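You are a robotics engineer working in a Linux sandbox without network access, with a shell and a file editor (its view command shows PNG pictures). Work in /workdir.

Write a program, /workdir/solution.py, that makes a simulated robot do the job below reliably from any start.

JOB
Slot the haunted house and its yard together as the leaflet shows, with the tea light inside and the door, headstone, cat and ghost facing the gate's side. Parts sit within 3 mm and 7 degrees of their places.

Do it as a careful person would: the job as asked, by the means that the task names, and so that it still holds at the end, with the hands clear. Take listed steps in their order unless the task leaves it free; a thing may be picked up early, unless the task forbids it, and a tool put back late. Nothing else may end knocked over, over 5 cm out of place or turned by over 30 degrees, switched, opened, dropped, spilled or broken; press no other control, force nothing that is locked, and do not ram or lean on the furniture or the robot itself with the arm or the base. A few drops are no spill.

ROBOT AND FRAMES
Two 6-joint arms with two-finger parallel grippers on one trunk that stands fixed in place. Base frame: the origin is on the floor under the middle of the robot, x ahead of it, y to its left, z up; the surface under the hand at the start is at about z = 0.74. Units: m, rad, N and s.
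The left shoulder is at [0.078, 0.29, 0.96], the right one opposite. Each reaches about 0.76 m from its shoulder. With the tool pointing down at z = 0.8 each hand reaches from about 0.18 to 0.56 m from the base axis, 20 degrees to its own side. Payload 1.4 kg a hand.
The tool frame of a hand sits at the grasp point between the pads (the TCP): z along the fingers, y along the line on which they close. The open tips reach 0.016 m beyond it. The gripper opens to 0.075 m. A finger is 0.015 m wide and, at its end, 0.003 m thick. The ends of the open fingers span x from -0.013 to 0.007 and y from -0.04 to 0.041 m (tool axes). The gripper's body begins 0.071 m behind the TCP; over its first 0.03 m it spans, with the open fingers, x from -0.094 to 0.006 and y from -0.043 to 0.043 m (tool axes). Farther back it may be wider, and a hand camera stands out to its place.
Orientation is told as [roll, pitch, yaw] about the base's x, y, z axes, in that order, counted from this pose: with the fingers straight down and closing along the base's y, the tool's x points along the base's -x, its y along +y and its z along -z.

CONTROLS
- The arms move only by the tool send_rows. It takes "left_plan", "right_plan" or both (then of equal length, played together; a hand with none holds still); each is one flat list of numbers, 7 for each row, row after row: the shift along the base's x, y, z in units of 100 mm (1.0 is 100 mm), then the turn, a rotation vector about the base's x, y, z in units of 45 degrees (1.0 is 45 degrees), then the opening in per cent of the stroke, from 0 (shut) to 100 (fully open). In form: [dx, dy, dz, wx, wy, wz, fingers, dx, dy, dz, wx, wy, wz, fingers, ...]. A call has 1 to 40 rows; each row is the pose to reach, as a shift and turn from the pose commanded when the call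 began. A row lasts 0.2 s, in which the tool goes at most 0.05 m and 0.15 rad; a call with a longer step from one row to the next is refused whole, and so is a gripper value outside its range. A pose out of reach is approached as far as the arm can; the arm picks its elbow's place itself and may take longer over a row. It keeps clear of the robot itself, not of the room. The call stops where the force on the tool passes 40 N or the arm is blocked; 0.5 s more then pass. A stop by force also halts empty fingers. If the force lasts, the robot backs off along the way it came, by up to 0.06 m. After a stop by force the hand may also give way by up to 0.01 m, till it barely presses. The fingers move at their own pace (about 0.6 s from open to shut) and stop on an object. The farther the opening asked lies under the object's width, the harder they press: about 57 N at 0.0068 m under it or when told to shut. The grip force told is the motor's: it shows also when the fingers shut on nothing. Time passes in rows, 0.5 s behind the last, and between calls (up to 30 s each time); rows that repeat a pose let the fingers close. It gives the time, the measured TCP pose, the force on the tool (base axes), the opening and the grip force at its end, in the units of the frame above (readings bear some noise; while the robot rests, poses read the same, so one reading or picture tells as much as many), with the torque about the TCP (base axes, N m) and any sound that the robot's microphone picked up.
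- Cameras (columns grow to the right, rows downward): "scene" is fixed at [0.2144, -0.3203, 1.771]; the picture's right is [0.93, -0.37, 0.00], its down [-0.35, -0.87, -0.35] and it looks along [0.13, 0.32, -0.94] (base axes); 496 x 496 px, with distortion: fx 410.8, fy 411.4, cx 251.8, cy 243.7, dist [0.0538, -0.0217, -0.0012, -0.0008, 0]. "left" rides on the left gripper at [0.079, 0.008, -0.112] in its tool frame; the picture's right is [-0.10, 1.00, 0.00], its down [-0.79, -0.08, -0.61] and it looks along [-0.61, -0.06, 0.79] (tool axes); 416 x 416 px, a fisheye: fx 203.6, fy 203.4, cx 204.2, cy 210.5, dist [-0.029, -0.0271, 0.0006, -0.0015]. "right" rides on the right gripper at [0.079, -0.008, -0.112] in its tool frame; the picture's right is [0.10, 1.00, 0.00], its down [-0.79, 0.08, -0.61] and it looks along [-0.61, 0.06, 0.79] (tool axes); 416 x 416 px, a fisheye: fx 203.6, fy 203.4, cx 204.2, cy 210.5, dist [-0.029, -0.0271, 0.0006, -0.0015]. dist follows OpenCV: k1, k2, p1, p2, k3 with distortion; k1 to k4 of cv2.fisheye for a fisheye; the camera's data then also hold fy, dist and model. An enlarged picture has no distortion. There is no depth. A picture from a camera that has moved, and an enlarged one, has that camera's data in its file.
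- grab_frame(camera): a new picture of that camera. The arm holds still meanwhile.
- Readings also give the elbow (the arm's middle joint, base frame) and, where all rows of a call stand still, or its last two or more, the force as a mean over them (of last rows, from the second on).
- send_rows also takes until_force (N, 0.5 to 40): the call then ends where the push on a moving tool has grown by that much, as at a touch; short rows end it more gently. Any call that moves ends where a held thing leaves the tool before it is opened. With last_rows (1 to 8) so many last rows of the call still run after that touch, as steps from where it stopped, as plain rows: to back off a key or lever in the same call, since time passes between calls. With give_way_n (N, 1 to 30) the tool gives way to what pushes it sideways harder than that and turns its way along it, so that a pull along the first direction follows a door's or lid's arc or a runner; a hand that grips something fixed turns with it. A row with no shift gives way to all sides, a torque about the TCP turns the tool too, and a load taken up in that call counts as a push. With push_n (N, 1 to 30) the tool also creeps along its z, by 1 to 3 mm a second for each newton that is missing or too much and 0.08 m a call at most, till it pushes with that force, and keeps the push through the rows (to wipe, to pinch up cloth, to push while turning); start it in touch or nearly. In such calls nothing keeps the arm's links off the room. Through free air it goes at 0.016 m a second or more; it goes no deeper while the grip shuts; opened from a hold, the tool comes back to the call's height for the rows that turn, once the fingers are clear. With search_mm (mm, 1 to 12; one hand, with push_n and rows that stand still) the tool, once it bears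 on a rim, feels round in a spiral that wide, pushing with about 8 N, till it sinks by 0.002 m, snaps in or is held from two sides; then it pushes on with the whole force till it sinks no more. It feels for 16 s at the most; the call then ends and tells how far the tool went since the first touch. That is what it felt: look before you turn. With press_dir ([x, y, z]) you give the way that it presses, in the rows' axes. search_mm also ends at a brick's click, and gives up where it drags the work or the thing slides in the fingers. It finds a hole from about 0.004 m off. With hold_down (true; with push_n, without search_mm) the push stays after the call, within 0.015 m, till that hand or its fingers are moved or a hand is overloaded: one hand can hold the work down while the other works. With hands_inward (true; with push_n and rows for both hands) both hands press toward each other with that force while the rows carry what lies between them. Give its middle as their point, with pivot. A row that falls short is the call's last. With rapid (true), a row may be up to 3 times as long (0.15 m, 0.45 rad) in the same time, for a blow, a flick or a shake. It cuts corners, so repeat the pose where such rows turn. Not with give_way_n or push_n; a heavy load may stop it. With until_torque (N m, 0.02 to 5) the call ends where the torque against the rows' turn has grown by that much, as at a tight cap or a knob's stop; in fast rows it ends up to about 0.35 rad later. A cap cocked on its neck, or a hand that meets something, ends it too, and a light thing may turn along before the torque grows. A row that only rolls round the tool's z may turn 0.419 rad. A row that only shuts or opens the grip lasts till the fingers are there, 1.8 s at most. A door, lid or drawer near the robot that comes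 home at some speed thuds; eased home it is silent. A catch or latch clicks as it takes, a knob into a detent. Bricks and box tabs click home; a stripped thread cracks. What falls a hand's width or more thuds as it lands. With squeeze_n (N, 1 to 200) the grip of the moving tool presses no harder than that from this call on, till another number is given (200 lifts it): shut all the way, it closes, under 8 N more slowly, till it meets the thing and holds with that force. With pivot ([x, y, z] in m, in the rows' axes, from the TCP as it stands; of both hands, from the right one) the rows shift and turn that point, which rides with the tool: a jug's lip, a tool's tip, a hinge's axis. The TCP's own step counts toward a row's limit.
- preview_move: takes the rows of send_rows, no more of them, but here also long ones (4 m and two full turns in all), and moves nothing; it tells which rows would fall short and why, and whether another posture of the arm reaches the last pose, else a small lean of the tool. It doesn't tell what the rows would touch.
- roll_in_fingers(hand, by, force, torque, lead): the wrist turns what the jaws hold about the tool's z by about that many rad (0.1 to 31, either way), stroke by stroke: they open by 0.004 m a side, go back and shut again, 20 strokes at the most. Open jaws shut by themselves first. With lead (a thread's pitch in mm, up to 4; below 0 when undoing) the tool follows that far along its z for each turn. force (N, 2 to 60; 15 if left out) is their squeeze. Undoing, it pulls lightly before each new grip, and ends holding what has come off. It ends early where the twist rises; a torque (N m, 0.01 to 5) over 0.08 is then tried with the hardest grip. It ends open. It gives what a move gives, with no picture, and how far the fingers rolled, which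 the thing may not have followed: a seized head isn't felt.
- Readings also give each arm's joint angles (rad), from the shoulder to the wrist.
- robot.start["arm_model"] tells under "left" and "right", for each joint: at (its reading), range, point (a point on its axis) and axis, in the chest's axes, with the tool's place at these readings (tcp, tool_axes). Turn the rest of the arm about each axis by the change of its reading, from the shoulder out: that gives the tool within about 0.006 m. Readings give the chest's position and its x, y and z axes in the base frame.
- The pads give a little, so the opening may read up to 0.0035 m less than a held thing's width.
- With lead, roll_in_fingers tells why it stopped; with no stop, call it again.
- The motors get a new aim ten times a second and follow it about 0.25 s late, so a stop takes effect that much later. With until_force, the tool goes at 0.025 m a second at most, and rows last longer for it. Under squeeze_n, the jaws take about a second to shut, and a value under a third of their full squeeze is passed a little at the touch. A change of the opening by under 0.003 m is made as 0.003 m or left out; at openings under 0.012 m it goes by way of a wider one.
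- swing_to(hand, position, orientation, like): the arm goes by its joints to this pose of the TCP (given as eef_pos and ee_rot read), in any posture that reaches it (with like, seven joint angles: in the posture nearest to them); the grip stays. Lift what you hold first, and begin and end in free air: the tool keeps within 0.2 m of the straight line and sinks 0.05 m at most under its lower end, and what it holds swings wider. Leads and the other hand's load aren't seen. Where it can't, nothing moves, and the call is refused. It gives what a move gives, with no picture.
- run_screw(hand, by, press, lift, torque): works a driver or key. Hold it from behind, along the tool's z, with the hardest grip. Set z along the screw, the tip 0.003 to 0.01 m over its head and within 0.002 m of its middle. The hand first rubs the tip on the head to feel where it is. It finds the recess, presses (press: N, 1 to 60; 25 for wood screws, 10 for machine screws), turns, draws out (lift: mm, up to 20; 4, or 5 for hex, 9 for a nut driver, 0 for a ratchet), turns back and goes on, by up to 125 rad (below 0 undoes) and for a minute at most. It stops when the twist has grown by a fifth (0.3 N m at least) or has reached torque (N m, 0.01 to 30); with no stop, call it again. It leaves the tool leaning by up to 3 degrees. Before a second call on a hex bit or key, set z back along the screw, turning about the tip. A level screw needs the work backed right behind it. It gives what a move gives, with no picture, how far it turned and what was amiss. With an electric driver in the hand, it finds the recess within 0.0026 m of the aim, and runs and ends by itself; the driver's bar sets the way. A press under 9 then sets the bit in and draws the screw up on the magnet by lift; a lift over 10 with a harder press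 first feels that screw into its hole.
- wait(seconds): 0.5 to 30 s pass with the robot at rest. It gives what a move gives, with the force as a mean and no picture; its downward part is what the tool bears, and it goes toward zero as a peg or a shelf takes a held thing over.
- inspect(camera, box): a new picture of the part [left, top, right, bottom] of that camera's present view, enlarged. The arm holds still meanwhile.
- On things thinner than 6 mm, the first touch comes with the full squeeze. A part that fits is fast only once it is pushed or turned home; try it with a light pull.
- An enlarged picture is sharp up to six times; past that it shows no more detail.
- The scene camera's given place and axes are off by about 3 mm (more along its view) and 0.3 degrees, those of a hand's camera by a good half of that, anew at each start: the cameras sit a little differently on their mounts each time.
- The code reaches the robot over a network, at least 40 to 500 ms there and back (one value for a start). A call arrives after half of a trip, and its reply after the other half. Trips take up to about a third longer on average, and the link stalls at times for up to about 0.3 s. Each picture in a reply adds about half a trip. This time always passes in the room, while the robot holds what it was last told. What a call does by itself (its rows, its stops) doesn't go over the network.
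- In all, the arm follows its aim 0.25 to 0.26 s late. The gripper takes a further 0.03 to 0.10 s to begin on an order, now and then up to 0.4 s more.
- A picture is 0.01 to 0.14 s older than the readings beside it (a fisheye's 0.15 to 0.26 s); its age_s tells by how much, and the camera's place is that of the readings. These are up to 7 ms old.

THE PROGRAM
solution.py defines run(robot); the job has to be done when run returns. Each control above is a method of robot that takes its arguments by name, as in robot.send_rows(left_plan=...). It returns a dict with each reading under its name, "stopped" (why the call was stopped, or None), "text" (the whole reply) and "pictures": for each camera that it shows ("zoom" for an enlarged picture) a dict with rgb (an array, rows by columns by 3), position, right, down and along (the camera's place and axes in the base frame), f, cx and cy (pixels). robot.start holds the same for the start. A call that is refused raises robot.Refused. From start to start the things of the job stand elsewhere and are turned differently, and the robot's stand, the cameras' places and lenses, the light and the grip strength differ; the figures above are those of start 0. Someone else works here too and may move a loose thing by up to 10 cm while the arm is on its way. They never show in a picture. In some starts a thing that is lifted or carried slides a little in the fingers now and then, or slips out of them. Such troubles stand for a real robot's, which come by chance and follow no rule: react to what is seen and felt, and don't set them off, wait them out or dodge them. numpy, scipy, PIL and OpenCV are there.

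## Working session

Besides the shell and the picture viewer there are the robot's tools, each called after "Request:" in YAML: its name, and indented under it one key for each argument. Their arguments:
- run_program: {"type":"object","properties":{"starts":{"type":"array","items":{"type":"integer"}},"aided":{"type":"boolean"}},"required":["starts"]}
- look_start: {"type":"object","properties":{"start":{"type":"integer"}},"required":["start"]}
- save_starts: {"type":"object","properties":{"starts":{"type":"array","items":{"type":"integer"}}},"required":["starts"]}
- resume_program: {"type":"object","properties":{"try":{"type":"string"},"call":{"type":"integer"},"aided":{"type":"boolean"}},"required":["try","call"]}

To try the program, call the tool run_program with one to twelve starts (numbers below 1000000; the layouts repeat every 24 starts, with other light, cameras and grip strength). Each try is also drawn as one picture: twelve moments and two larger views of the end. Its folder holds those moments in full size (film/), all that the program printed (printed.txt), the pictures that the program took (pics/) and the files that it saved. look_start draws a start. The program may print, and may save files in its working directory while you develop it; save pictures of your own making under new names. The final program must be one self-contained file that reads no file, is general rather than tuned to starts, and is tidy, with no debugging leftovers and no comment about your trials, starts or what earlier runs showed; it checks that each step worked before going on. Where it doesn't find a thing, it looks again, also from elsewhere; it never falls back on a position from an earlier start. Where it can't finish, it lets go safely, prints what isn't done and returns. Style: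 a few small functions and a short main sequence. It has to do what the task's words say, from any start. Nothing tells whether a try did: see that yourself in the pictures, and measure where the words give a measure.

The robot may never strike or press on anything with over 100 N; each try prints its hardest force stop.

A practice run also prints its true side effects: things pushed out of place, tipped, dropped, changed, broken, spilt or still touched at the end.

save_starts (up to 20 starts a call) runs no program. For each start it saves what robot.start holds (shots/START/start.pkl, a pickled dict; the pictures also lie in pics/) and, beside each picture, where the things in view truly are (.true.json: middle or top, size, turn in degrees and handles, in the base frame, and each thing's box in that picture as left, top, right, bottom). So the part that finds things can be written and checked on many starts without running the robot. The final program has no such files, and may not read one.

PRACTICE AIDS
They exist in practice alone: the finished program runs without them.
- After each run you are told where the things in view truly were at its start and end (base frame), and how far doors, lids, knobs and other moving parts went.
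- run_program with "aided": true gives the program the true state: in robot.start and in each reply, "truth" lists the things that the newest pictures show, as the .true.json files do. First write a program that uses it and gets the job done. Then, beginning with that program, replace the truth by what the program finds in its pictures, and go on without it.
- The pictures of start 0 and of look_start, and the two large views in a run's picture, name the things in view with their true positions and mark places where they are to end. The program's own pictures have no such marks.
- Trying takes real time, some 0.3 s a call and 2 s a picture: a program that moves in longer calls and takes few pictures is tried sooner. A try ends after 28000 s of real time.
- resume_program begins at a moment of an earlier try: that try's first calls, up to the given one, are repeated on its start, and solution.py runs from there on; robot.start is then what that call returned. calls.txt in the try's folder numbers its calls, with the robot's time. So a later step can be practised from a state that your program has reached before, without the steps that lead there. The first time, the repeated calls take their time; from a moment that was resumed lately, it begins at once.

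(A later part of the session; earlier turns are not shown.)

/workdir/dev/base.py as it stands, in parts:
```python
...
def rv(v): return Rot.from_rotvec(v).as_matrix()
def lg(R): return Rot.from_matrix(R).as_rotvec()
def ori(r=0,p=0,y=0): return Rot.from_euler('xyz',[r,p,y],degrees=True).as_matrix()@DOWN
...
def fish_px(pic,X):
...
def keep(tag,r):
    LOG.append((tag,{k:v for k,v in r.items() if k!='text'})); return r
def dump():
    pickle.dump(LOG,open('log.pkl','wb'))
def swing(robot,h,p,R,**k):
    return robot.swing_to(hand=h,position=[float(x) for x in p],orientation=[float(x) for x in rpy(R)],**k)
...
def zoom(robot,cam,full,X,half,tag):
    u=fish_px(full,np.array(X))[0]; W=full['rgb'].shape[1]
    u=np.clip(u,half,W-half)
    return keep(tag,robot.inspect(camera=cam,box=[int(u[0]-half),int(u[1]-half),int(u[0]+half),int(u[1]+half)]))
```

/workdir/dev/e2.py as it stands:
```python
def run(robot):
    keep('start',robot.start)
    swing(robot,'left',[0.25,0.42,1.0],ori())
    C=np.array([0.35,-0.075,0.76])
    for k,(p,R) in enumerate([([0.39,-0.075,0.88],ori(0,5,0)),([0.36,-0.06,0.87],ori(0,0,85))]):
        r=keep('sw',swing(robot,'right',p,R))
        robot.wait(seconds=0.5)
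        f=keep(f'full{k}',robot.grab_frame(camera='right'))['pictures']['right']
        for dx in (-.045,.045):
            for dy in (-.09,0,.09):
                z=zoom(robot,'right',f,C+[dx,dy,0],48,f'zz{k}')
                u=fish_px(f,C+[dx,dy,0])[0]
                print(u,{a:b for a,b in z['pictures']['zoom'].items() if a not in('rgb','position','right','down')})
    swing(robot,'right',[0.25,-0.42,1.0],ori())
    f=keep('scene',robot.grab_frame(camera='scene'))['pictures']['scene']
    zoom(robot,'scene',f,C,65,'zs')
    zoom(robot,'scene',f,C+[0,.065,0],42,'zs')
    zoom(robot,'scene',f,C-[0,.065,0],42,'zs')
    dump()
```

View /workdir/dev/a.png

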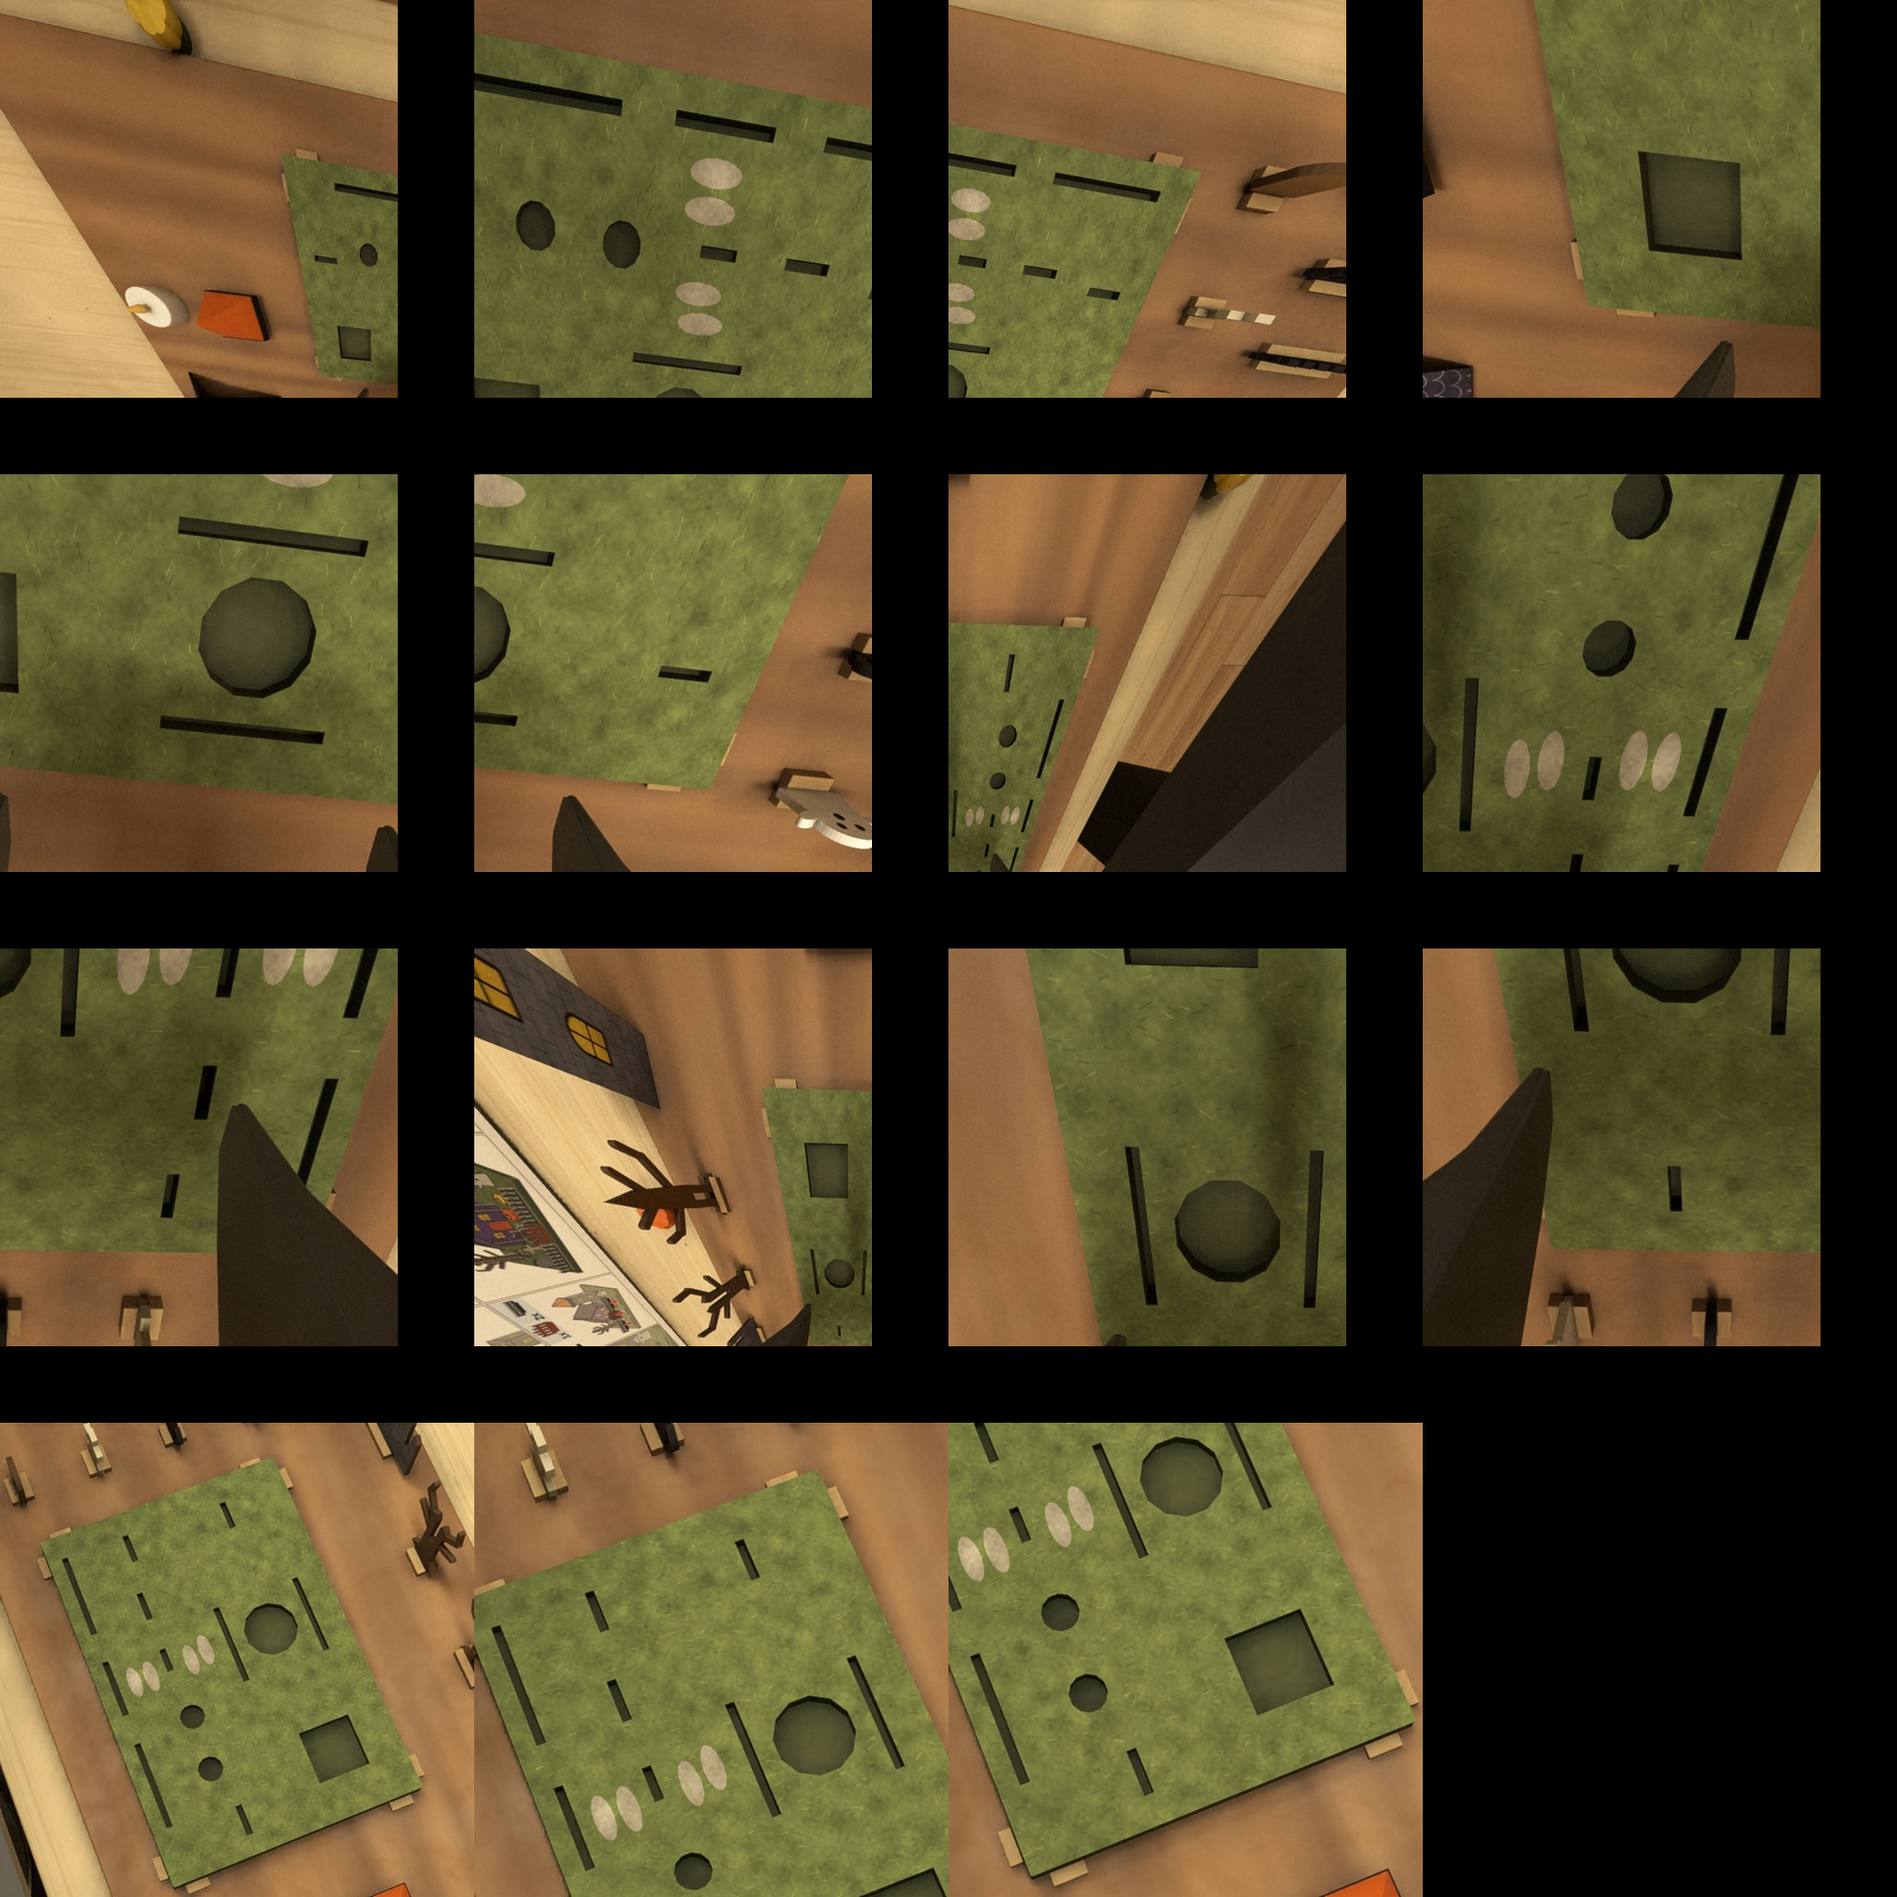

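```bash
cd /workdir; cat > dev/u.py <<'E'
import sys; sys.path.insert(0,'/workdir/dev')
from base import *
from PIL import Image
import glob
def load(run): return pickle.load(open(glob.glob(f'/workdir/runs/{run}*/log.pkl')[0],'rb'))
def pic(e): return list(e[1]['pictures'].values())[0]
def rect(p,O,U,V,ur,vr,res):
    """image with columns along U, rows along -V; ranges in mm"""
    u=np.arange(ur[0],ur[1]+1e-9,res);v=np.arange(vr[1],vr[0]-1e-9,-res)
    uu,vv=np.meshgrid(u,v)
    X=np.array(O)+(uu.reshape(-1,1)*np.array(U)+vv.reshape(-1,1)*np.array(V))/1000
    px=fish_px(p,X).astype(np.float32).reshape(len(v),len(u),2)
    return cv2.remap(p['rgb'],px[...,0],px[...,1],cv2.INTER_CUBIC)
def grid(im,ur,vr,res,step=10,gain=1.0):
    im=np.clip(im.astype(float)*gain,0,255).astype(np.uint8); o=im.copy()
    for u in range(int(np.ceil(ur[0]/step))*step,int(ur[1])+1,step):
        x=int(round((u-ur[0])/res)); cv2.line(o,(x,0),(x,im.shape[0]),(0,255,255),1)
    for v in range(int(np.ceil(vr[0]/step))*step,int(vr[1])+1,step):
        y=int(round((vr[1]-v)/res)); cv2.line(o,(0,y),(im.shape[1],y),(0,255,255),1)
    im=cv2.addWeighted(im,0.75,o,0.25,0)
    for u in range(int(np.ceil(ur[0]/step))*step,int(ur[1])+1,step):
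        cv2.putText(im,str(u),(int((u-ur[0])/res)+1,10),0,0.35,(255,255,255),1)
    for v in range(int(np.ceil(vr[0]/step))*step,int(vr[1])+1,step):
        cv2.putText(im,str(v),(1,int((vr[1]-v)/res)-1),0,0.35,(255,255,255),1)
    return im
def save(im,n='a'): Image.fromarray(im).save(f'/workdir/dev/{n}.png')
E
cat > dev/t.py <<'E'
from u import *
L=load('005')
zs=[pic(e) for e in L if e[0]=='zs']
ur,vr=(-150,150),(-100,100)
im=rect(zs[0],[0.35,-0.075,0.76],[0,-1,0],[1,0,0],ur,vr,0.2)
save(grid(im,ur,vr,0.2))
E
cd dev; python3 t.py
```

```text
(no output)
```

View /workdir/dev/a.png

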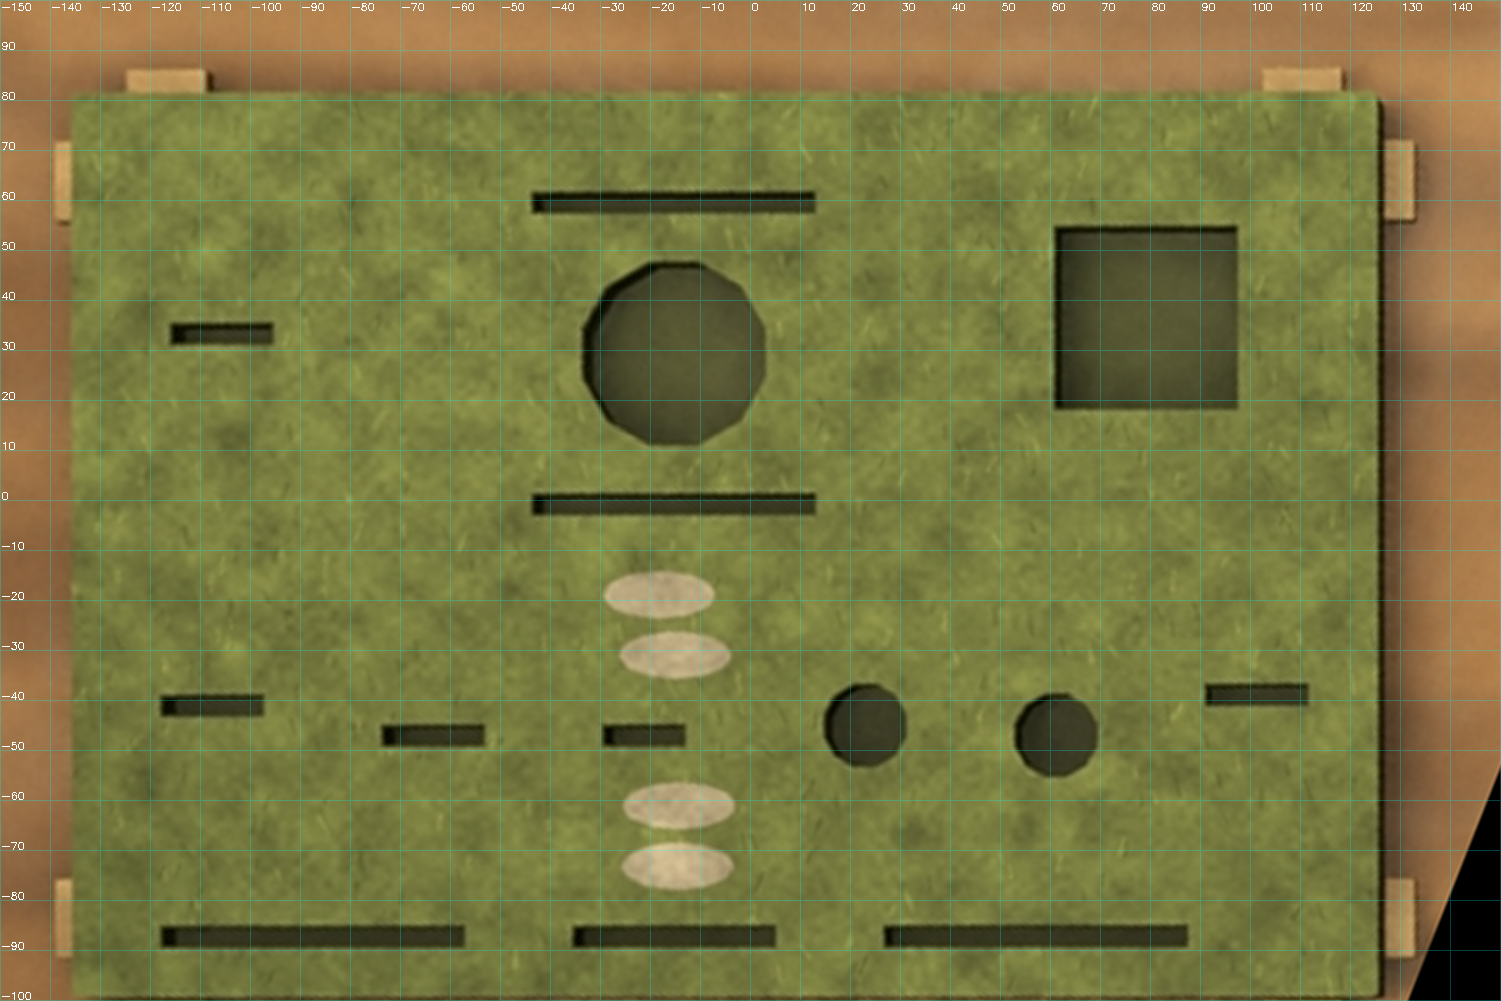

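```bash
cd /workdir
cat > dev/fit0.py <<'E'
from u import *
def T(p=(0,0,0),R=np.eye(3)):
    M=np.eye(4);M[:3,:3]=R;M[:3,3]=p;return M
def ap(M,X): return X@M[:3,:3].T+M[:3,3]
def campose(p): return T(p['position'],np.array([p['right'],p['down'],p['along']]).T)
def proj(p,c):
    q=dict(p);q.update(position=np.zeros(3),right=[1,0,0],down=[0,1,0],along=[0,0,1]);return fish_px(q,c)
def ring(poly,step,trim=0.0005):
    P=[];D=[];I=[]
    for i,(a,b) in enumerate(zip(poly,np.roll(poly,-1,0))):
        L=np.linalg.norm(b-a);n=max(1,int(round(L/step)))
        for s in (np.arange(n)+.5)/n: P.append(a+(b-a)*s);D.append((b-a)/L);I.append(i)
    return np.array(P),np.array(D),np.array(I)
def rectp(u,v,a,b,z): return np.array([[v+sv*b/2,-(u+su*a/2),z] for su,sv in[(-1,-1),(1,-1),(1,1),(-1,1)]])/1000
def gon(u,v,d,z):
    a=np.radians(15+30*np.arange(12));r=d/2/np.cos(np.radians(15))
    return np.c_[v+r*np.sin(a),-(u+r*np.cos(a)),np.full(12,z)]/1000
ZT=12
HOLES=[rectp(u,v,a+.6,b+.6,ZT) for u,v,a,b in[(-10,68,56,4),(-10,8,56,4),(84,45,36,36),(-100,42,20,4),(-102,-32,20,4),(-58,-38,20,4),(-16,-38,16,4),(106,-30,20,4),(-82,-78,60,4),(-10,-78,40,4),(62,-78,60,4)]]+[gon(-10,38,36.6,ZT),gon(28,-36,16.6,ZT),gon(66,-38,16.6,ZT)]
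RINGS=HOLES+[rectp(0,0,260,180,ZT)[::-1]]
_r=[ring(h,0.002) for h in RINGS]
PP=np.vstack([r[0] for r in _r]);PD=np.vstack([r[1] for r in _r]);PI=np.concatenate([r[2]+100*k for k,r in enumerate(_r)])
def measure(p,M,P,D,rad,pol):
    c=ap(M,P);uv=proj(p,c);t=proj(p,ap(M,P+D*1e-4))-uv;t/=np.linalg.norm(t,axis=1,keepdims=True)+1e-12
    n=np.c_[t[:,1],-t[:,0]]
    sc=np.abs(((proj(p,ap(M,P+np.cross([0,0,1],D)*1e-4))-uv)*n).sum(1))/1e-4
    W=p['rgb'].shape[0]; R=int(np.ceil(rad))+2
    ok=(c[:,2]>0.01)&(uv>2).all(1)&(uv<W-3).all(1)
    s=np.arange(-R,R+.01,.5)
    xy=(uv[:,None]+s[None,:,None]*n[:,None]).astype(np.float32)
    img=p['rgb'].astype(np.float32)
    pr=sum(cv2.remap(img,xy[...,0]+np.float32(k*t[:,None,0]),xy[...,1]+np.float32(k*t[:,None,1]),cv2.INTER_LINEAR,borderMode=cv2.BORDER_REPLICATE) for k in(-1,0,1))/3
    g=pr[:,4:]-pr[:,:-4]; s=s[2:-2]
    m=np.linalg.norm(g,axis=2)
    m=np.where((pol[:,None]==0)|(g.sum(2)*pol[:,None]>0),m,0)
    k=np.clip((m*np.exp(-.5*(s/(rad*1.2))**2)).argmax(1),2,len(s)-3);i=np.arange(len(k))
    for _ in range(2):k=np.clip(k+(m[i,k+1]>m[i,k]).astype(int)-(m[i,k-1]>m[i,k]),2,len(s)-3)
    a,b,cc=m[i,k-2],m[i,k],m[i,k+2]
    off=s[k]+np.clip(.5*(a-cc)/np.minimum(a-2*b+cc,-1e-6),-1,1)
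    return uv,n,off,ok&(b>12),sc
def fitplate(pics,J,rads=(30,15,8,4,2,2),sig=(.02,.1),P=PP,D=PD,pol=None):
    """J: jig in base (as read)"""
    if pol is None: pol=np.where(PI<1400,1,0)
    J0=J.copy()
    for rad in rads:
        obs=[]
        for p in pics:
            C=np.linalg.inv(campose(p));uv,n,off,ok,sc=measure(p,C@J,P,D,max(1.5,rad*p['f']/700),pol);obs.append((p,C,uv+n*off[:,None],n,ok,sc,max(1.5,rad*p['f']/700)))
        for it in range(5):
            def res(J): return np.concatenate([((proj(p,ap(C@J,P[ok]))-q[ok])*n[ok]).sum(1) for p,C,q,n,ok,sc,r in obs])
            rr=np.concatenate([np.full(o[4].sum(),o[6]) for o in obs])
            r=res(J);A=np.array([(res(J@T(d[:3],rv(d[3:])))-r)/1e-6 for d in np.eye(6)*1e-6]).T
            w=1/(1+(r/(rr*.3))**2)**2
            E=np.linalg.inv(J0)@J;e=np.r_[E[:3,3],lg(E[:3,:3])];L=np.diag([sig[0]**-2]*3+[sig[1]**-2]*3)
            d=-np.linalg.solve((A.T*w)@A+L,(A.T*w)@r+L@e);J=J@T(d[:3],rv(d[3:]))
    r=res(J)
    return J,r,obs
def overlay(p,M,P,col=(255,0,255),sc=2,im=None):
    if im is None: im=cv2.resize(p['rgb'],None,fx=sc,fy=sc,interpolation=cv2.INTER_CUBIC)
    c=ap(np.linalg.inv(campose(p))@M,P)
    for u in proj(p,c[c[:,2]>.01]):
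        if np.abs(u).max()<2000: cv2.circle(im,tuple(np.round(((u+.5)*sc-.5)*4).astype(int).tolist()),3,col,-1,cv2.LINE_AA,2)
    return im
E
cat > dev/t.py <<'E'
from fit0 import *
L=load('005')
for tag in ['zs','zz0','zz1']:
    ps=[pic(e) for e in L if e[0]==tag]
    J=T([.34,-.07,.748])
    J,r,obs=fitplate(ps,J,rads=(60,40,30,20,15,8,4,2,2,2) if tag!='zs' else (4,2,1,.5,.3,.2))
    print(tag,J[:3,3],np.degrees(lg(J[:3,:3])),np.median(abs(r)),(abs(r)<.5).mean())
    ids=np.concatenate([PI[o[4]] for o in obs]);mm=r/np.concatenate([o[5][o[4]] for o in obs])*1000
    for k in range(15): print('  ',k,np.array([np.median(mm[ids==k*100+j]) if (ids==k*100+j).any() else np.nan for j in range(12 if k in(11,12,13) else 4)]).round(2))
    if tag=='zz0': save(np.vstack([np.hstack([overlay(p,J,PP,sc=1) for p in ps[k:k+3]]) for k in (0,3)]))
E
cd dev; python3 t.py
```

```text
zs [ 0.342  -0.068   0.7376] [ 3.5765 -3.341   0.0269] 0.8101134483579857 0.39299867899603697
   0 [ 0.12   nan -0.08 -1.83]
   1 [-0.14   nan -0.06 -1.05]
   2 [-0.45  1.15  0.99 -0.85]
   3 [ 0.82   nan -0.96   nan]
   4 [ 1.19   nan -0.8  -1.58]
   5 [ 0.6   0.31 -0.51 -0.85]
   6 [ 1.36   nan -0.31 -0.39]
   7 [ 0.05   nan  0.08 -0.48]
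   8 [ 1.2    nan -0.98 -0.76]
   9 [ 1.41   nan -0.94  0.15]
   10 [ 1.4  -0.23 -0.92  0.31]
   11 [  nan -0.34  0.1  -0.76 -1.23 -1.27 -1.21  0.52  0.58  0.2  -0.59  0.38]
   12 [  nan  1.4  -0.31  0.13 -0.06 -0.13 -0.32 -1.13   nan -0.14   nan  0.98]
   13 [  nan   nan  0.13  0.1   0.06 -0.11 -0.63 -0.25  0.09  0.12   nan -0.19]
   14 [-0.93  0.11  0.01 -0.16]
zz0 [ 0.3413 -0.0677  0.7464] [-1.2973  5.9374 -0.8745] 0.2606076913538542 0.6319895968790638
   0 [-1.02   nan   nan   nan]
   1 [ 0.     nan -0.03  0.27]
   2 [1.14 0.1  0.16 0.92]
   3 [-1.16   nan  0.61   nan]
   4 [ 0.66 -1.27  0.41 -0.47]
   5 [0.66  nan  nan  nan]
   6 [ 0.66  0.21 -0.14   nan]
   7 [0.8   nan 0.76  nan]
   8 [ 0.     nan   nan -0.43]
   9 [ 0.     nan -0.52   nan]
   10 [0.    nan 0.19  nan]
   11 [-0.27   nan   nan   nan   nan -1.27  0.1   0.03   nan   nan   nan -0.67]
   12 [-0.55   nan   nan   nan   nan   nan  0.86   nan   nan   nan   nan   nan]
   13 [  nan   nan -0.14  1.14  1.04   nan   nan   nan   nan  2.01 -0.05 -2.02]
   14 [ 0.03 -0.46 -0.55  0.09]
zz1 [ 0.3427 -0.0689  0.7454] [-0.0311  3.841  -1.3503] 0.6286953604513363 0.45681818181818185
   0 [-2.46   nan  0.82   nan]
   1 [-0.08   nan -0.48   nan]
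   2 [ 0.12 -0.08  0.85 -0.14]
   3 [-0.07   nan -0.5   4.96]
   4 [0.67  nan  nan  nan]
   5 [ 0.42   nan -1.95   nan]
   6 [0.36  nan 0.07  nan]
   7 [-0.19   nan  1.13   nan]
   8 [-0.05   nan -0.96   nan]
   9 [-0.04   nan -1.38   nan]
   10 [ 0.06   nan -0.73   nan]
   11 [ 0.67   nan  0.19  0.7  -3.31 -1.82  0.02  0.96  0.88 -1.5  -0.57   nan]
   12 [-1.27   nan  0.64   nan   nan   nan -1.16  0.32  1.63  1.8    nan   nan]
   13 [ 1.46   nan  0.29  1.41   nan   nan -0.36  0.62  1.78  2.17  1.28   nan]
   14 [ 0.42 -0.31 -0.98 -0.92]
```

View /workdir/dev/a.png

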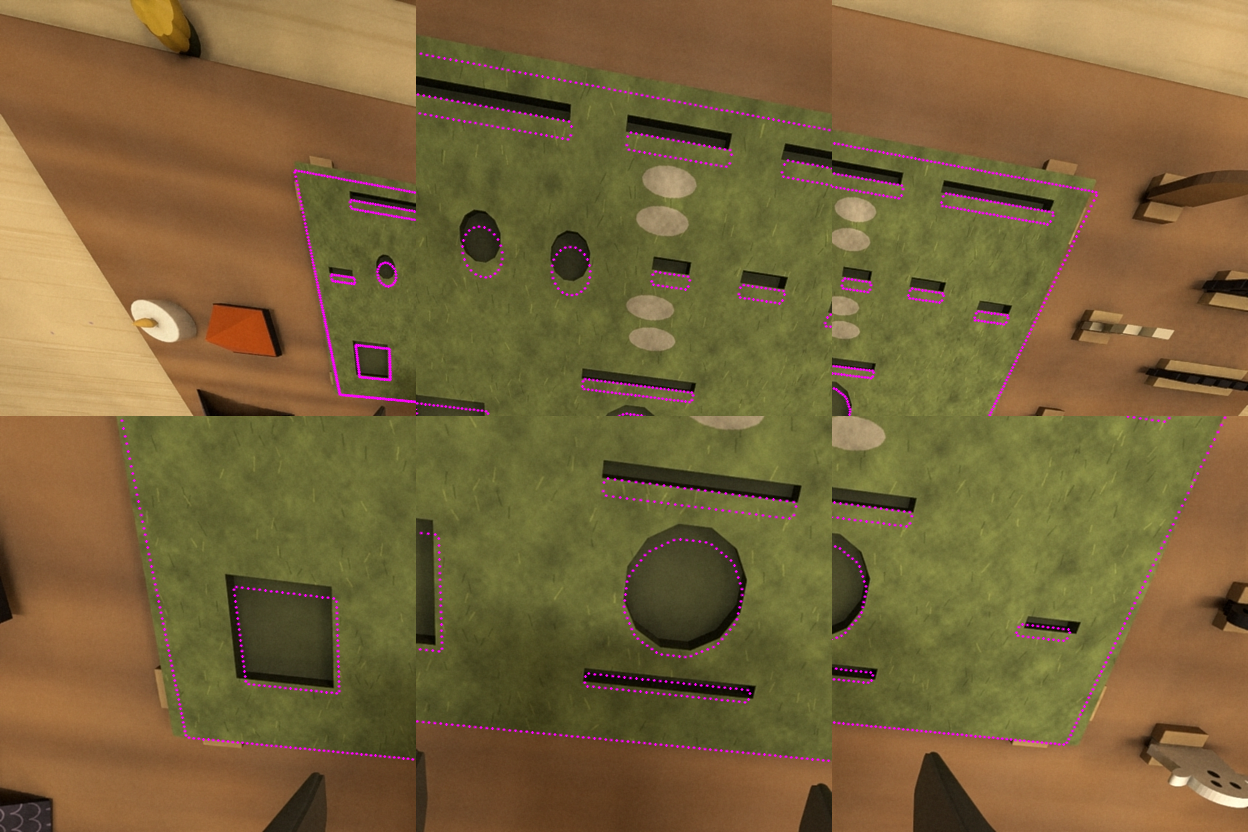

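```bash
cd /workdir/dev; sed -i 's/pol=np.where(PI<1400,1,0)/pol=np.where(PI<1400,-1,0)/' fit0.py; python3 t.py
```

```text
zs [ 0.3406 -0.0712  0.7531] [-0.0943 -0.1226  0.0347] 0.10485951496793948 0.9874404504114335
   0 [-0.07 -0.1  -0.17 -0.02]
   1 [-0.06 -0.06 -0.14 -0.03]
   2 [ 0.02 -0.08 -0.01  0.01]
   3 [-0.07 -0.05 -0.2  -0.03]
   4 [-0.04 -0.07 -0.07 -0.01]
   5 [-0.05 -0.02 -0.07 -0.03]
   6 [-0.04 -0.03 -0.07 -0.01]
   7 [-0.05 -0.12 -0.06  0.05]
   8 [-0.05 -0.12 -0.06 -0.02]
   9 [-0.04 -0.03 -0.06 -0.03]
   10 [-0.03 -0.13 -0.07  0.01]
   11 [ 0.01  0.01 -0.03 -0.05 -0.02 -0.02 -0.02  0.05  0.03  0.01 -0.01 -0.  ]
   12 [-0.02 -0.04 -0.03 -0.06 -0.02 -0.01 -0.    0.1   0.02  0.   -0.04 -0.03]
   13 [-0.12 -0.04 -0.02 -0.04 -0.07  0.03  0.03  0.06  0.05 -0.02 -0.08 -0.07]
   14 [-0.02  0.02  0.04 -0.02]
zz0 [ 0.3372 -0.0683  0.7495] [-1.3699  1.4227 -0.8304] 0.1462374369718451 0.9819662594531704
   0 [-0.08 -0.   -0.05  0.01]
   1 [-0.09  0.05 -0.05 -0.01]
   2 [ 0.05  0.05 -0.02  0.04]
   3 [-0.08  0.01 -0.1  -0.  ]
   4 [ 0.    0.02 -0.12 -0.12]
   5 [-0.05  0.05 -0.08 -0.07]
   6 [-0.04  0.05 -0.07 -0.1 ]
   7 [ 0.08  0.02 -0.25 -0.06]
   8 [-0.1  -0.01 -0.07 -0.03]
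   9 [-0.11  0.03 -0.06 -0.04]
   10 [-0.1  -0.01 -0.03 -0.01]
   11 [0.04 0.02 0.05 0.05 0.03 0.03 0.04 0.02 0.02 0.03 0.01 0.02]
   12 [ 0.06  0.02  0.05  0.01  0.01 -0.01  0.   -0.   -0.    0.01  0.04  0.1 ]
   13 [ 0.09  0.01 -0.09 -0.09 -0.14 -0.05 -0.07 -0.02  0.05  0.05  0.06  0.09]
   14 [ 0.03 -0.04 -0.01  0.01]
zz1 [ 0.3392 -0.0692  0.75  ] [-1.3277  0.849  -0.8278] 0.20650369024095633 0.8710348413936557
   0 [-0.09  0.12 -0.06 -0.05]
   1 [-0.1   0.09 -0.03 -0.01]
   2 [-0.07  0.16  0.14  0.  ]
   3 [-0.29  0.43 -0.03 -0.41]
   4 [-0.13 -0.17 -0.06  0.06]
   5 [-0.22 -0.    0.01 -0.15]
   6 [-0.18  0.   -0.05  0.03]
   7 [-0.3   0.01 -0.02 -0.03]
   8 [-0.1   0.01 -0.13   nan]
   9 [-0.21 -0.1  -0.13 -0.05]
   10 [-0.4  -0.08 -0.19 -0.03]
   11 [ 0.15  0.1   0.01 -0.03 -0.03 -0.02  0.01  0.03 -0.    0.03  0.08  0.13]
   12 [ 0.02  0.07  0.12  0.12  0.08 -0.15 -0.22 -0.25 -0.22 -0.09 -0.07 -0.04]
   13 [ 0.09  0.02  0.06  0.1   0.06  0.06 -0.08 -0.14 -0.16 -0.15 -0.12  0.04]
   14 [-0.03 -0.09  0.11 -0.02]
```

```bash
cd /workdir; cat > dev/e3.py <<'E'
def run(robot):
    keep('start',robot.start)
    O=np.array([0.49,0.03,0.748])
    P=dict(door=(.178,.273,.055,.07),gable=(.178,.135,.055,.07),w1=(.11,.273,.03,.055),w2=(.052,.273,.03,.055),f1=(-.01,.273,.02,.052),f2=(-.058,.273,.02,.052),gate=(-.105,.273,.027,.04),
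      head=(-.09,.183,.022,.035),cross=(-.03,.183,.025,.035),cat=(.03,.183,.025,.035),ghost=(.09,.183,.025,.035),trunk=(.16,.025,.05,.06),top=(.16,-.06,.05,.06),
      tower=(.234,-.092,.05,.07),spire=(.053,-.221,.03,.05),light=(.03,-.28,.02,.04),roof=(.068,-.369,.035,.08),plate=(0,0,.012,.13))
    def shots(h,k,p,R,names):
        try: r=keep('sw',swing(robot,h,p,R))
        except robot.Refused as e: print('refused',k,e); return
        robot.wait(seconds=0.5)
        f=keep(f'{k}:full',robot.grab_frame(camera=h))['pictures'][h]
        for n in names:
            X=O+P[n][:3]; half=max(30,min(100,204*(P[n][3]+.012)/np.linalg.norm(X-f['position'])))
            zoom(robot,h,f,X,half,f'{k}:{n}')
    swing(robot,'right',[0.25,-0.42,1.0],ori())
    shots('left','A',[.33,.25,.85],ori(0,-25,0),['gate','f2','f1','head','cross','cat','plate'])
    shots('left','B',[.45,.19,.86],ori(0,-15,30),['cat','ghost','w2','w1','door','f1','cross'])
    shots('left','C',[.54,.15,.87],ori(0,-30,0),['gable','trunk','door','ghost','plate'])
    shots('left','D',[.47,.33,.87],ori(0,-10,-70),['w2','f1','f2','cat','cross','gate','plate'])
    swing(robot,'left',[0.25,0.42,1.0],ori())
    shots('right','E',[.53,-.03,.86],ori(0,-30,0),['trunk','top','tower','plate'])
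    shots('right','F',[.46,-.22,.84],ori(0,-25,0),['spire','light','roof','plate'])
    shots('right','G',[.50,-.26,.85],ori(0,0,-80),['spire','light','roof'])
    shots('right','H',[.36,-.10,.82],ori(0,-25,20),['plate'])
    swing(robot,'right',[0.25,-0.42,1.0],ori())
    f=keep('scene',robot.grab_frame(camera='scene'))['pictures']['scene']
    for X in [(0,0,0),(.12,.24,0),(-.06,.24,0),(.17,.08,.03),(.19,-.07,.03),(.06,-.26,0),(.07,-.36,0),(-.1,.0,0)]:
        zoom(robot,'scene',f,O+X,80 if X==(0,0,0) else 45,'S:x')
    dump()
E
cat dev/base.py dev/e3.py > solution.py
```

```text
(no output)
```

Request:
run_program:
  starts: [2]

```text
start 2: the program ran to its end; ended at 46 s after 74 calls; force stops 0; side effects: none; picture: runs/006_start2/film.png
truly, at the start (base frame, m): door wall middle [0.668, 0.303, 0.802], turned -90.0 degrees; stone gable wall middle [0.668, 0.165, 0.802], turned -90.0 degrees; window wall middle [0.6, 0.303, 0.777], turned -90.0 degrees; window wall middle [0.542, 0.303, 0.777], turned -90.0 degrees; gabled roof middle [0.558, -0.339, 0.78], turned -88.0 degrees; square tower middle [0.724, -0.062, 0.796], turned 117.0 degrees; tower spire middle [0.543, -0.191, 0.779], turned -95.0 degrees; battery tea light middle [0.52, -0.25, 0.767], turned -90.0 degrees; tree trunk middle [0.652, 0.055, 0.798], turned -90.0 degrees; tree top middle [0.65, -0.03, 0.8], turned -90.0 degrees; picket fence middle [0.48, 0.303, 0.768], turned -90.0 degrees; picket fence middle [0.432, 0.303, 0.768], turned -90.0 degrees; yard gate middle [0.385, 0.303, 0.775], turned -90.0 degrees; round headstone middle [0.4, 0.213, 0.77], turned -90.0 degrees; grave cross middle [0.46, 0.213, 0.773], turned -90.0 degrees; little ghost middle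 [0.58, 0.213, 0.773], turned -90.0 degrees
truly, at the end (base frame, m): door wall middle [0.668, 0.303, 0.802], turned -90.0 degrees; stone gable wall middle [0.668, 0.165, 0.802], turned -90.0 degrees; window wall middle [0.6, 0.303, 0.777], turned -90.0 degrees; window wall middle [0.542, 0.303, 0.777], turned -90.0 degrees; gabled roof middle [0.558, -0.339, 0.78], turned -88.0 degrees; square tower middle [0.724, -0.062, 0.796], turned 117.0 degrees; tower spire middle [0.543, -0.191, 0.779], turned -95.0 degrees; battery tea light middle [0.52, -0.25, 0.767], turned -90.0 degrees; tree trunk middle [0.652, 0.055, 0.798], turned -90.0 degrees; tree top middle [0.65, -0.03, 0.8], turned -90.0 degrees; picket fence middle [0.48, 0.303, 0.768], turned -90.0 degrees; picket fence middle [0.432, 0.303, 0.768], turned -90.0 degrees; yard gate middle [0.385, 0.303, 0.775], turned -90.0 degrees; round headstone middle [0.4, 0.213, 0.77], turned -90.0 degrees; grave cross middle [0.46, 0.213, 0.773], turned -90.0 degrees; little ghost middle [0.58, 0.213, 0.773], turned -90.0 degrees
```

```bash
cd /workdir/dev; cat > t.py <<'E'
from fit0 import *
L=load('006')
G={}
for e in L:
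    if ':' in e[0]: G.setdefault(e[0][0],[]).append((e[0],pic(e)))
Js={}
ims=[]
for k,v in G.items():
    J=T([.49,.03,.75])
    ps=[p for t,p in v if t[2:] in('full','plate')] if k!='S' else [v[0][1]]
    best=None
    for w in [(0,0,0)]+[np.random.randn(3)*.02 for _ in range(6)]:
        c=ps[0]['position']; J1=T(c,rv(w))@T(-c)@J
        Jk,r,obs=fitplate(ps,J1,rads=(50,40,30,20,15,8,4,2,2) if k!='S' else (4,2,1,.5,.3))
        s=(abs(r)<.5).sum()
        if best is None or s>best[0]: best=(s,Jk,len(r))
    Js[k]=J=best[1]
    print(k,J[:3,3],np.degrees(lg(J[:3,:3])),best[0],best[2])
    if k!='S': ims.append(overlay(ps[0],J,PP[::2],sc=1))
pickle.dump((G,Js),open('g6.pkl','wb'))
save(np.vstack([np.hstack(ims[k:k+4]) for k in (0,4)]))
E
python3 t.py
```

```text
A [0.4847 0.0348 0.7462] [ 0.1294  1.0884 -0.0862] 1210 1798
B [0.4851 0.0324 0.7483] [-0.1236  1.2157 -0.2558] 693 804
C [0.4857 0.0338 0.7485] [-0.239   0.9984 -0.4387] 1051 1234
D [0.4867 0.0381 0.7509] [-0.2154  0.8695 -0.1426] 747 1306
E [0.4934 0.0284 0.7548] [ 4.1698 -0.4558 -2.1389] 589 871
F [0.4987 0.0503 0.7467] [-1.2389 -2.6387 -3.939 ] 641 1253
G [0.4963 0.0391 0.7584] [ 2.2858 -0.4516 -2.5919] 68 77
H [0.4917 0.0427 0.7609] [ 3.7473 -0.1517 -2.119 ] 1206 1573
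S [0.4937 0.0329 0.7521] [-0.0805 -0.0847 -0.0403] 821 862
```

View /workdir/dev/a.png

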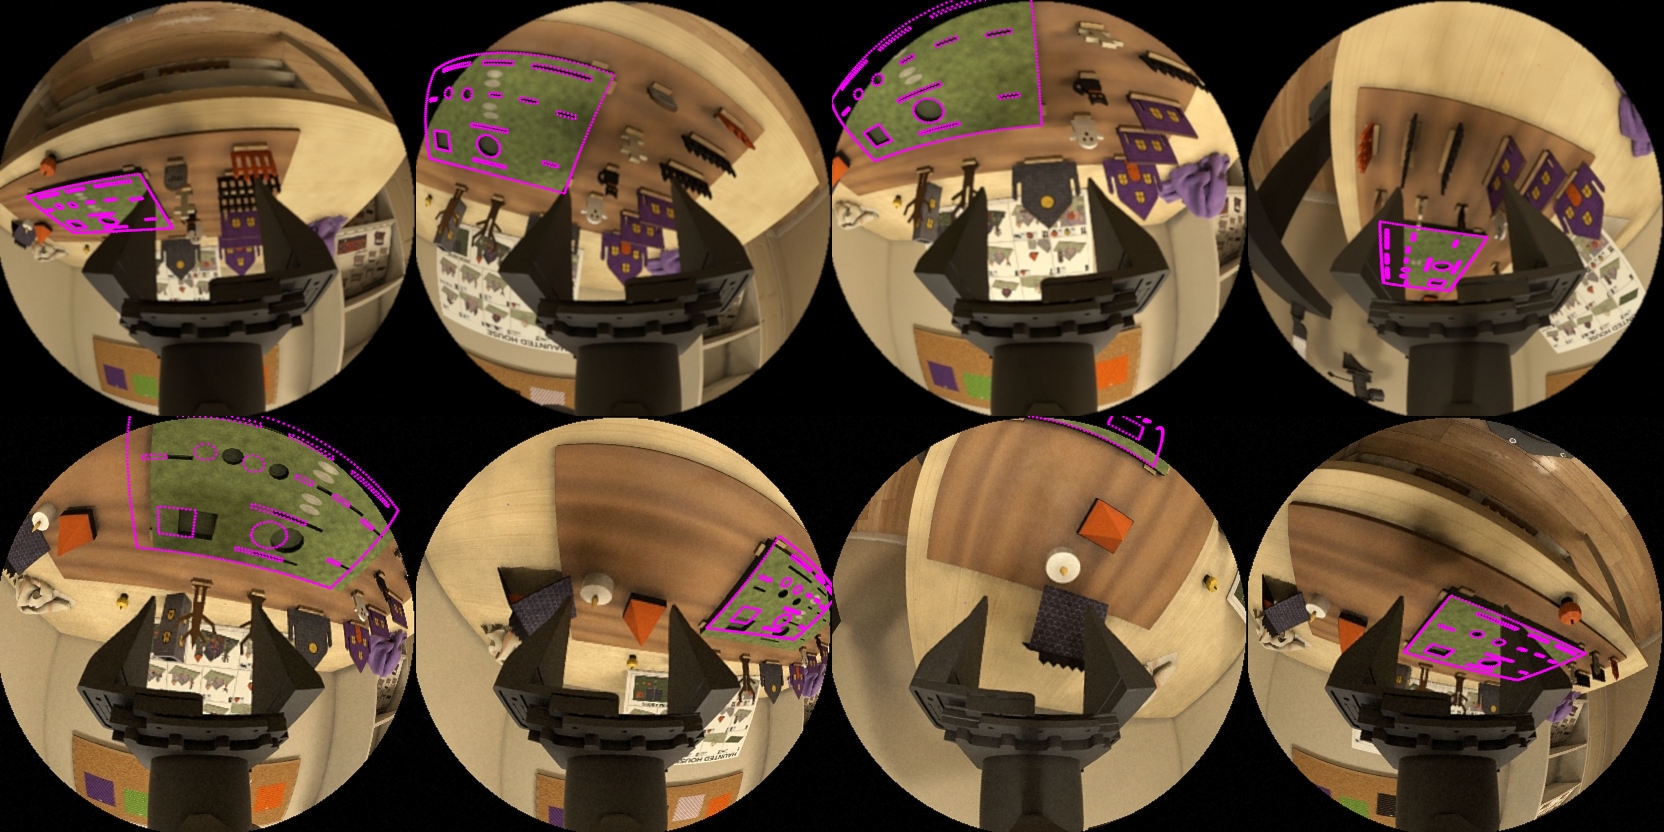

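```bash
cd /workdir/dev; cat > t.py <<'E'
from fit0 import *
G,Js=pickle.load(open('g6.pkl','rb'))
# redo E,F,H with more hypotheses, scored by slot inliers
for k in 'EFH':
    ps=[p for t,p in G[k] if t[2:] in('full','plate')]
    best=None
    for i in range(25):
        c=ps[0]['position']; J1=T(c,rv(np.random.randn(3)*.025+np.radians([3.5,-.3,-2.1])))@T(-c)@T([.49,.03,.75])
        J1[:3,3]+=np.random.randn(3)*.008
        Jk,r,obs=fitplate(ps[:1],J1,rads=(40,20,15,8,4,2))
        o=obs[0]; uv,n,off,ok,sc=measure(o[0],o[1]@Jk,PP,PD,3,np.where(PI<1400,-1,0))
        g=cv2.cvtColor(o[0]['rgb'],cv2.COLOR_RGB2GRAY).astype(float); a=np.clip(uv+n*1.5,0,415).round().astype(int);b=np.clip(uv-n*1.5,0,415).round().astype(int)
        s=np.clip(g[b[:,1],b[:,0]]-g[a[:,1],a[:,0]],-40,40)[PI<1400].sum()
        if best is None or s>best[0]: best=(s,Jk)
    Js[k],r,obs=fitplate(ps,best[1],rads=(8,4,2,2)); print(k,Js[k][:3,3],np.degrees(lg(Js[k][:3,:3])),(abs(r)<.5).mean())
pickle.dump((G,Js),open('g6.pkl','wb'))
E
python3 t.py; cat > faces.py <<'E'
from fit0 import *
G,Js=pickle.load(open('g6.pkl','rb'))
def injig(k,name,idx=0):
    p=dict([p for t,p in G[k] if t[2:]==name][idx]); C=np.linalg.inv(Js[k])@campose(p)
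    p.update(position=C[:3,3],right=C[:3,0],down=C[:3,1],along=C[:3,2]); return p
def face(k,name,x,y,ur,vr,res=.125,gain=1.6,step=5):
    return grid(rect(injig(k,name),[x-.002,y,0],[0,-1,0],[0,0,1],ur,vr,res),ur,vr,res,step,gain)
def pad(ims):
    h=max(i.shape[0] for i in ims); return np.hstack([np.pad(i,((0,h-i.shape[0]),(0,4),(0,0))) for i in ims])
def vpad(ims):
    w=max(i.shape[1] for i in ims); return np.vstack([np.pad(i,((0,4),(0,w-i.shape[1]),(0,0))) for i in ims])
if __name__=='__main__':
    save(pad([face('C','gable',.178,.135,(-55,55),(-10,115)),face('C','door',.178,.273,(-55,55),(-10,115))]))
    save(vpad([pad([face('A','head',-.09,.183,(-22,22),(-8,55),.1),face('B','cross',-.03,.183,(-22,22),(-8,55),.1),face('B','cat',.03,.183,(-25,25),(-8,55),.1,2.5),face('C','ghost',.09,.183,(-22,22),(-8,55),.1,1.1)]),pad([face('A','gate',-.105,.273,(-30,30),(-8,60),.1),face('A','f2',-.058,.273,(-50,50),(-8,60),.1,2)])]),'b')
E
python3 faces.py
```

```text
E [0.4942 0.0494 0.7563] [ 4.1892 -0.4903 -2.1499] 0.9662921348314607
F [0.503  0.0403 0.7673] [ 3.3162 -1.377  -2.2211] 0.8641212801796744
H [0.4917 0.0427 0.7609] [ 3.748  -0.1525 -2.1185] 0.764780673871583
```

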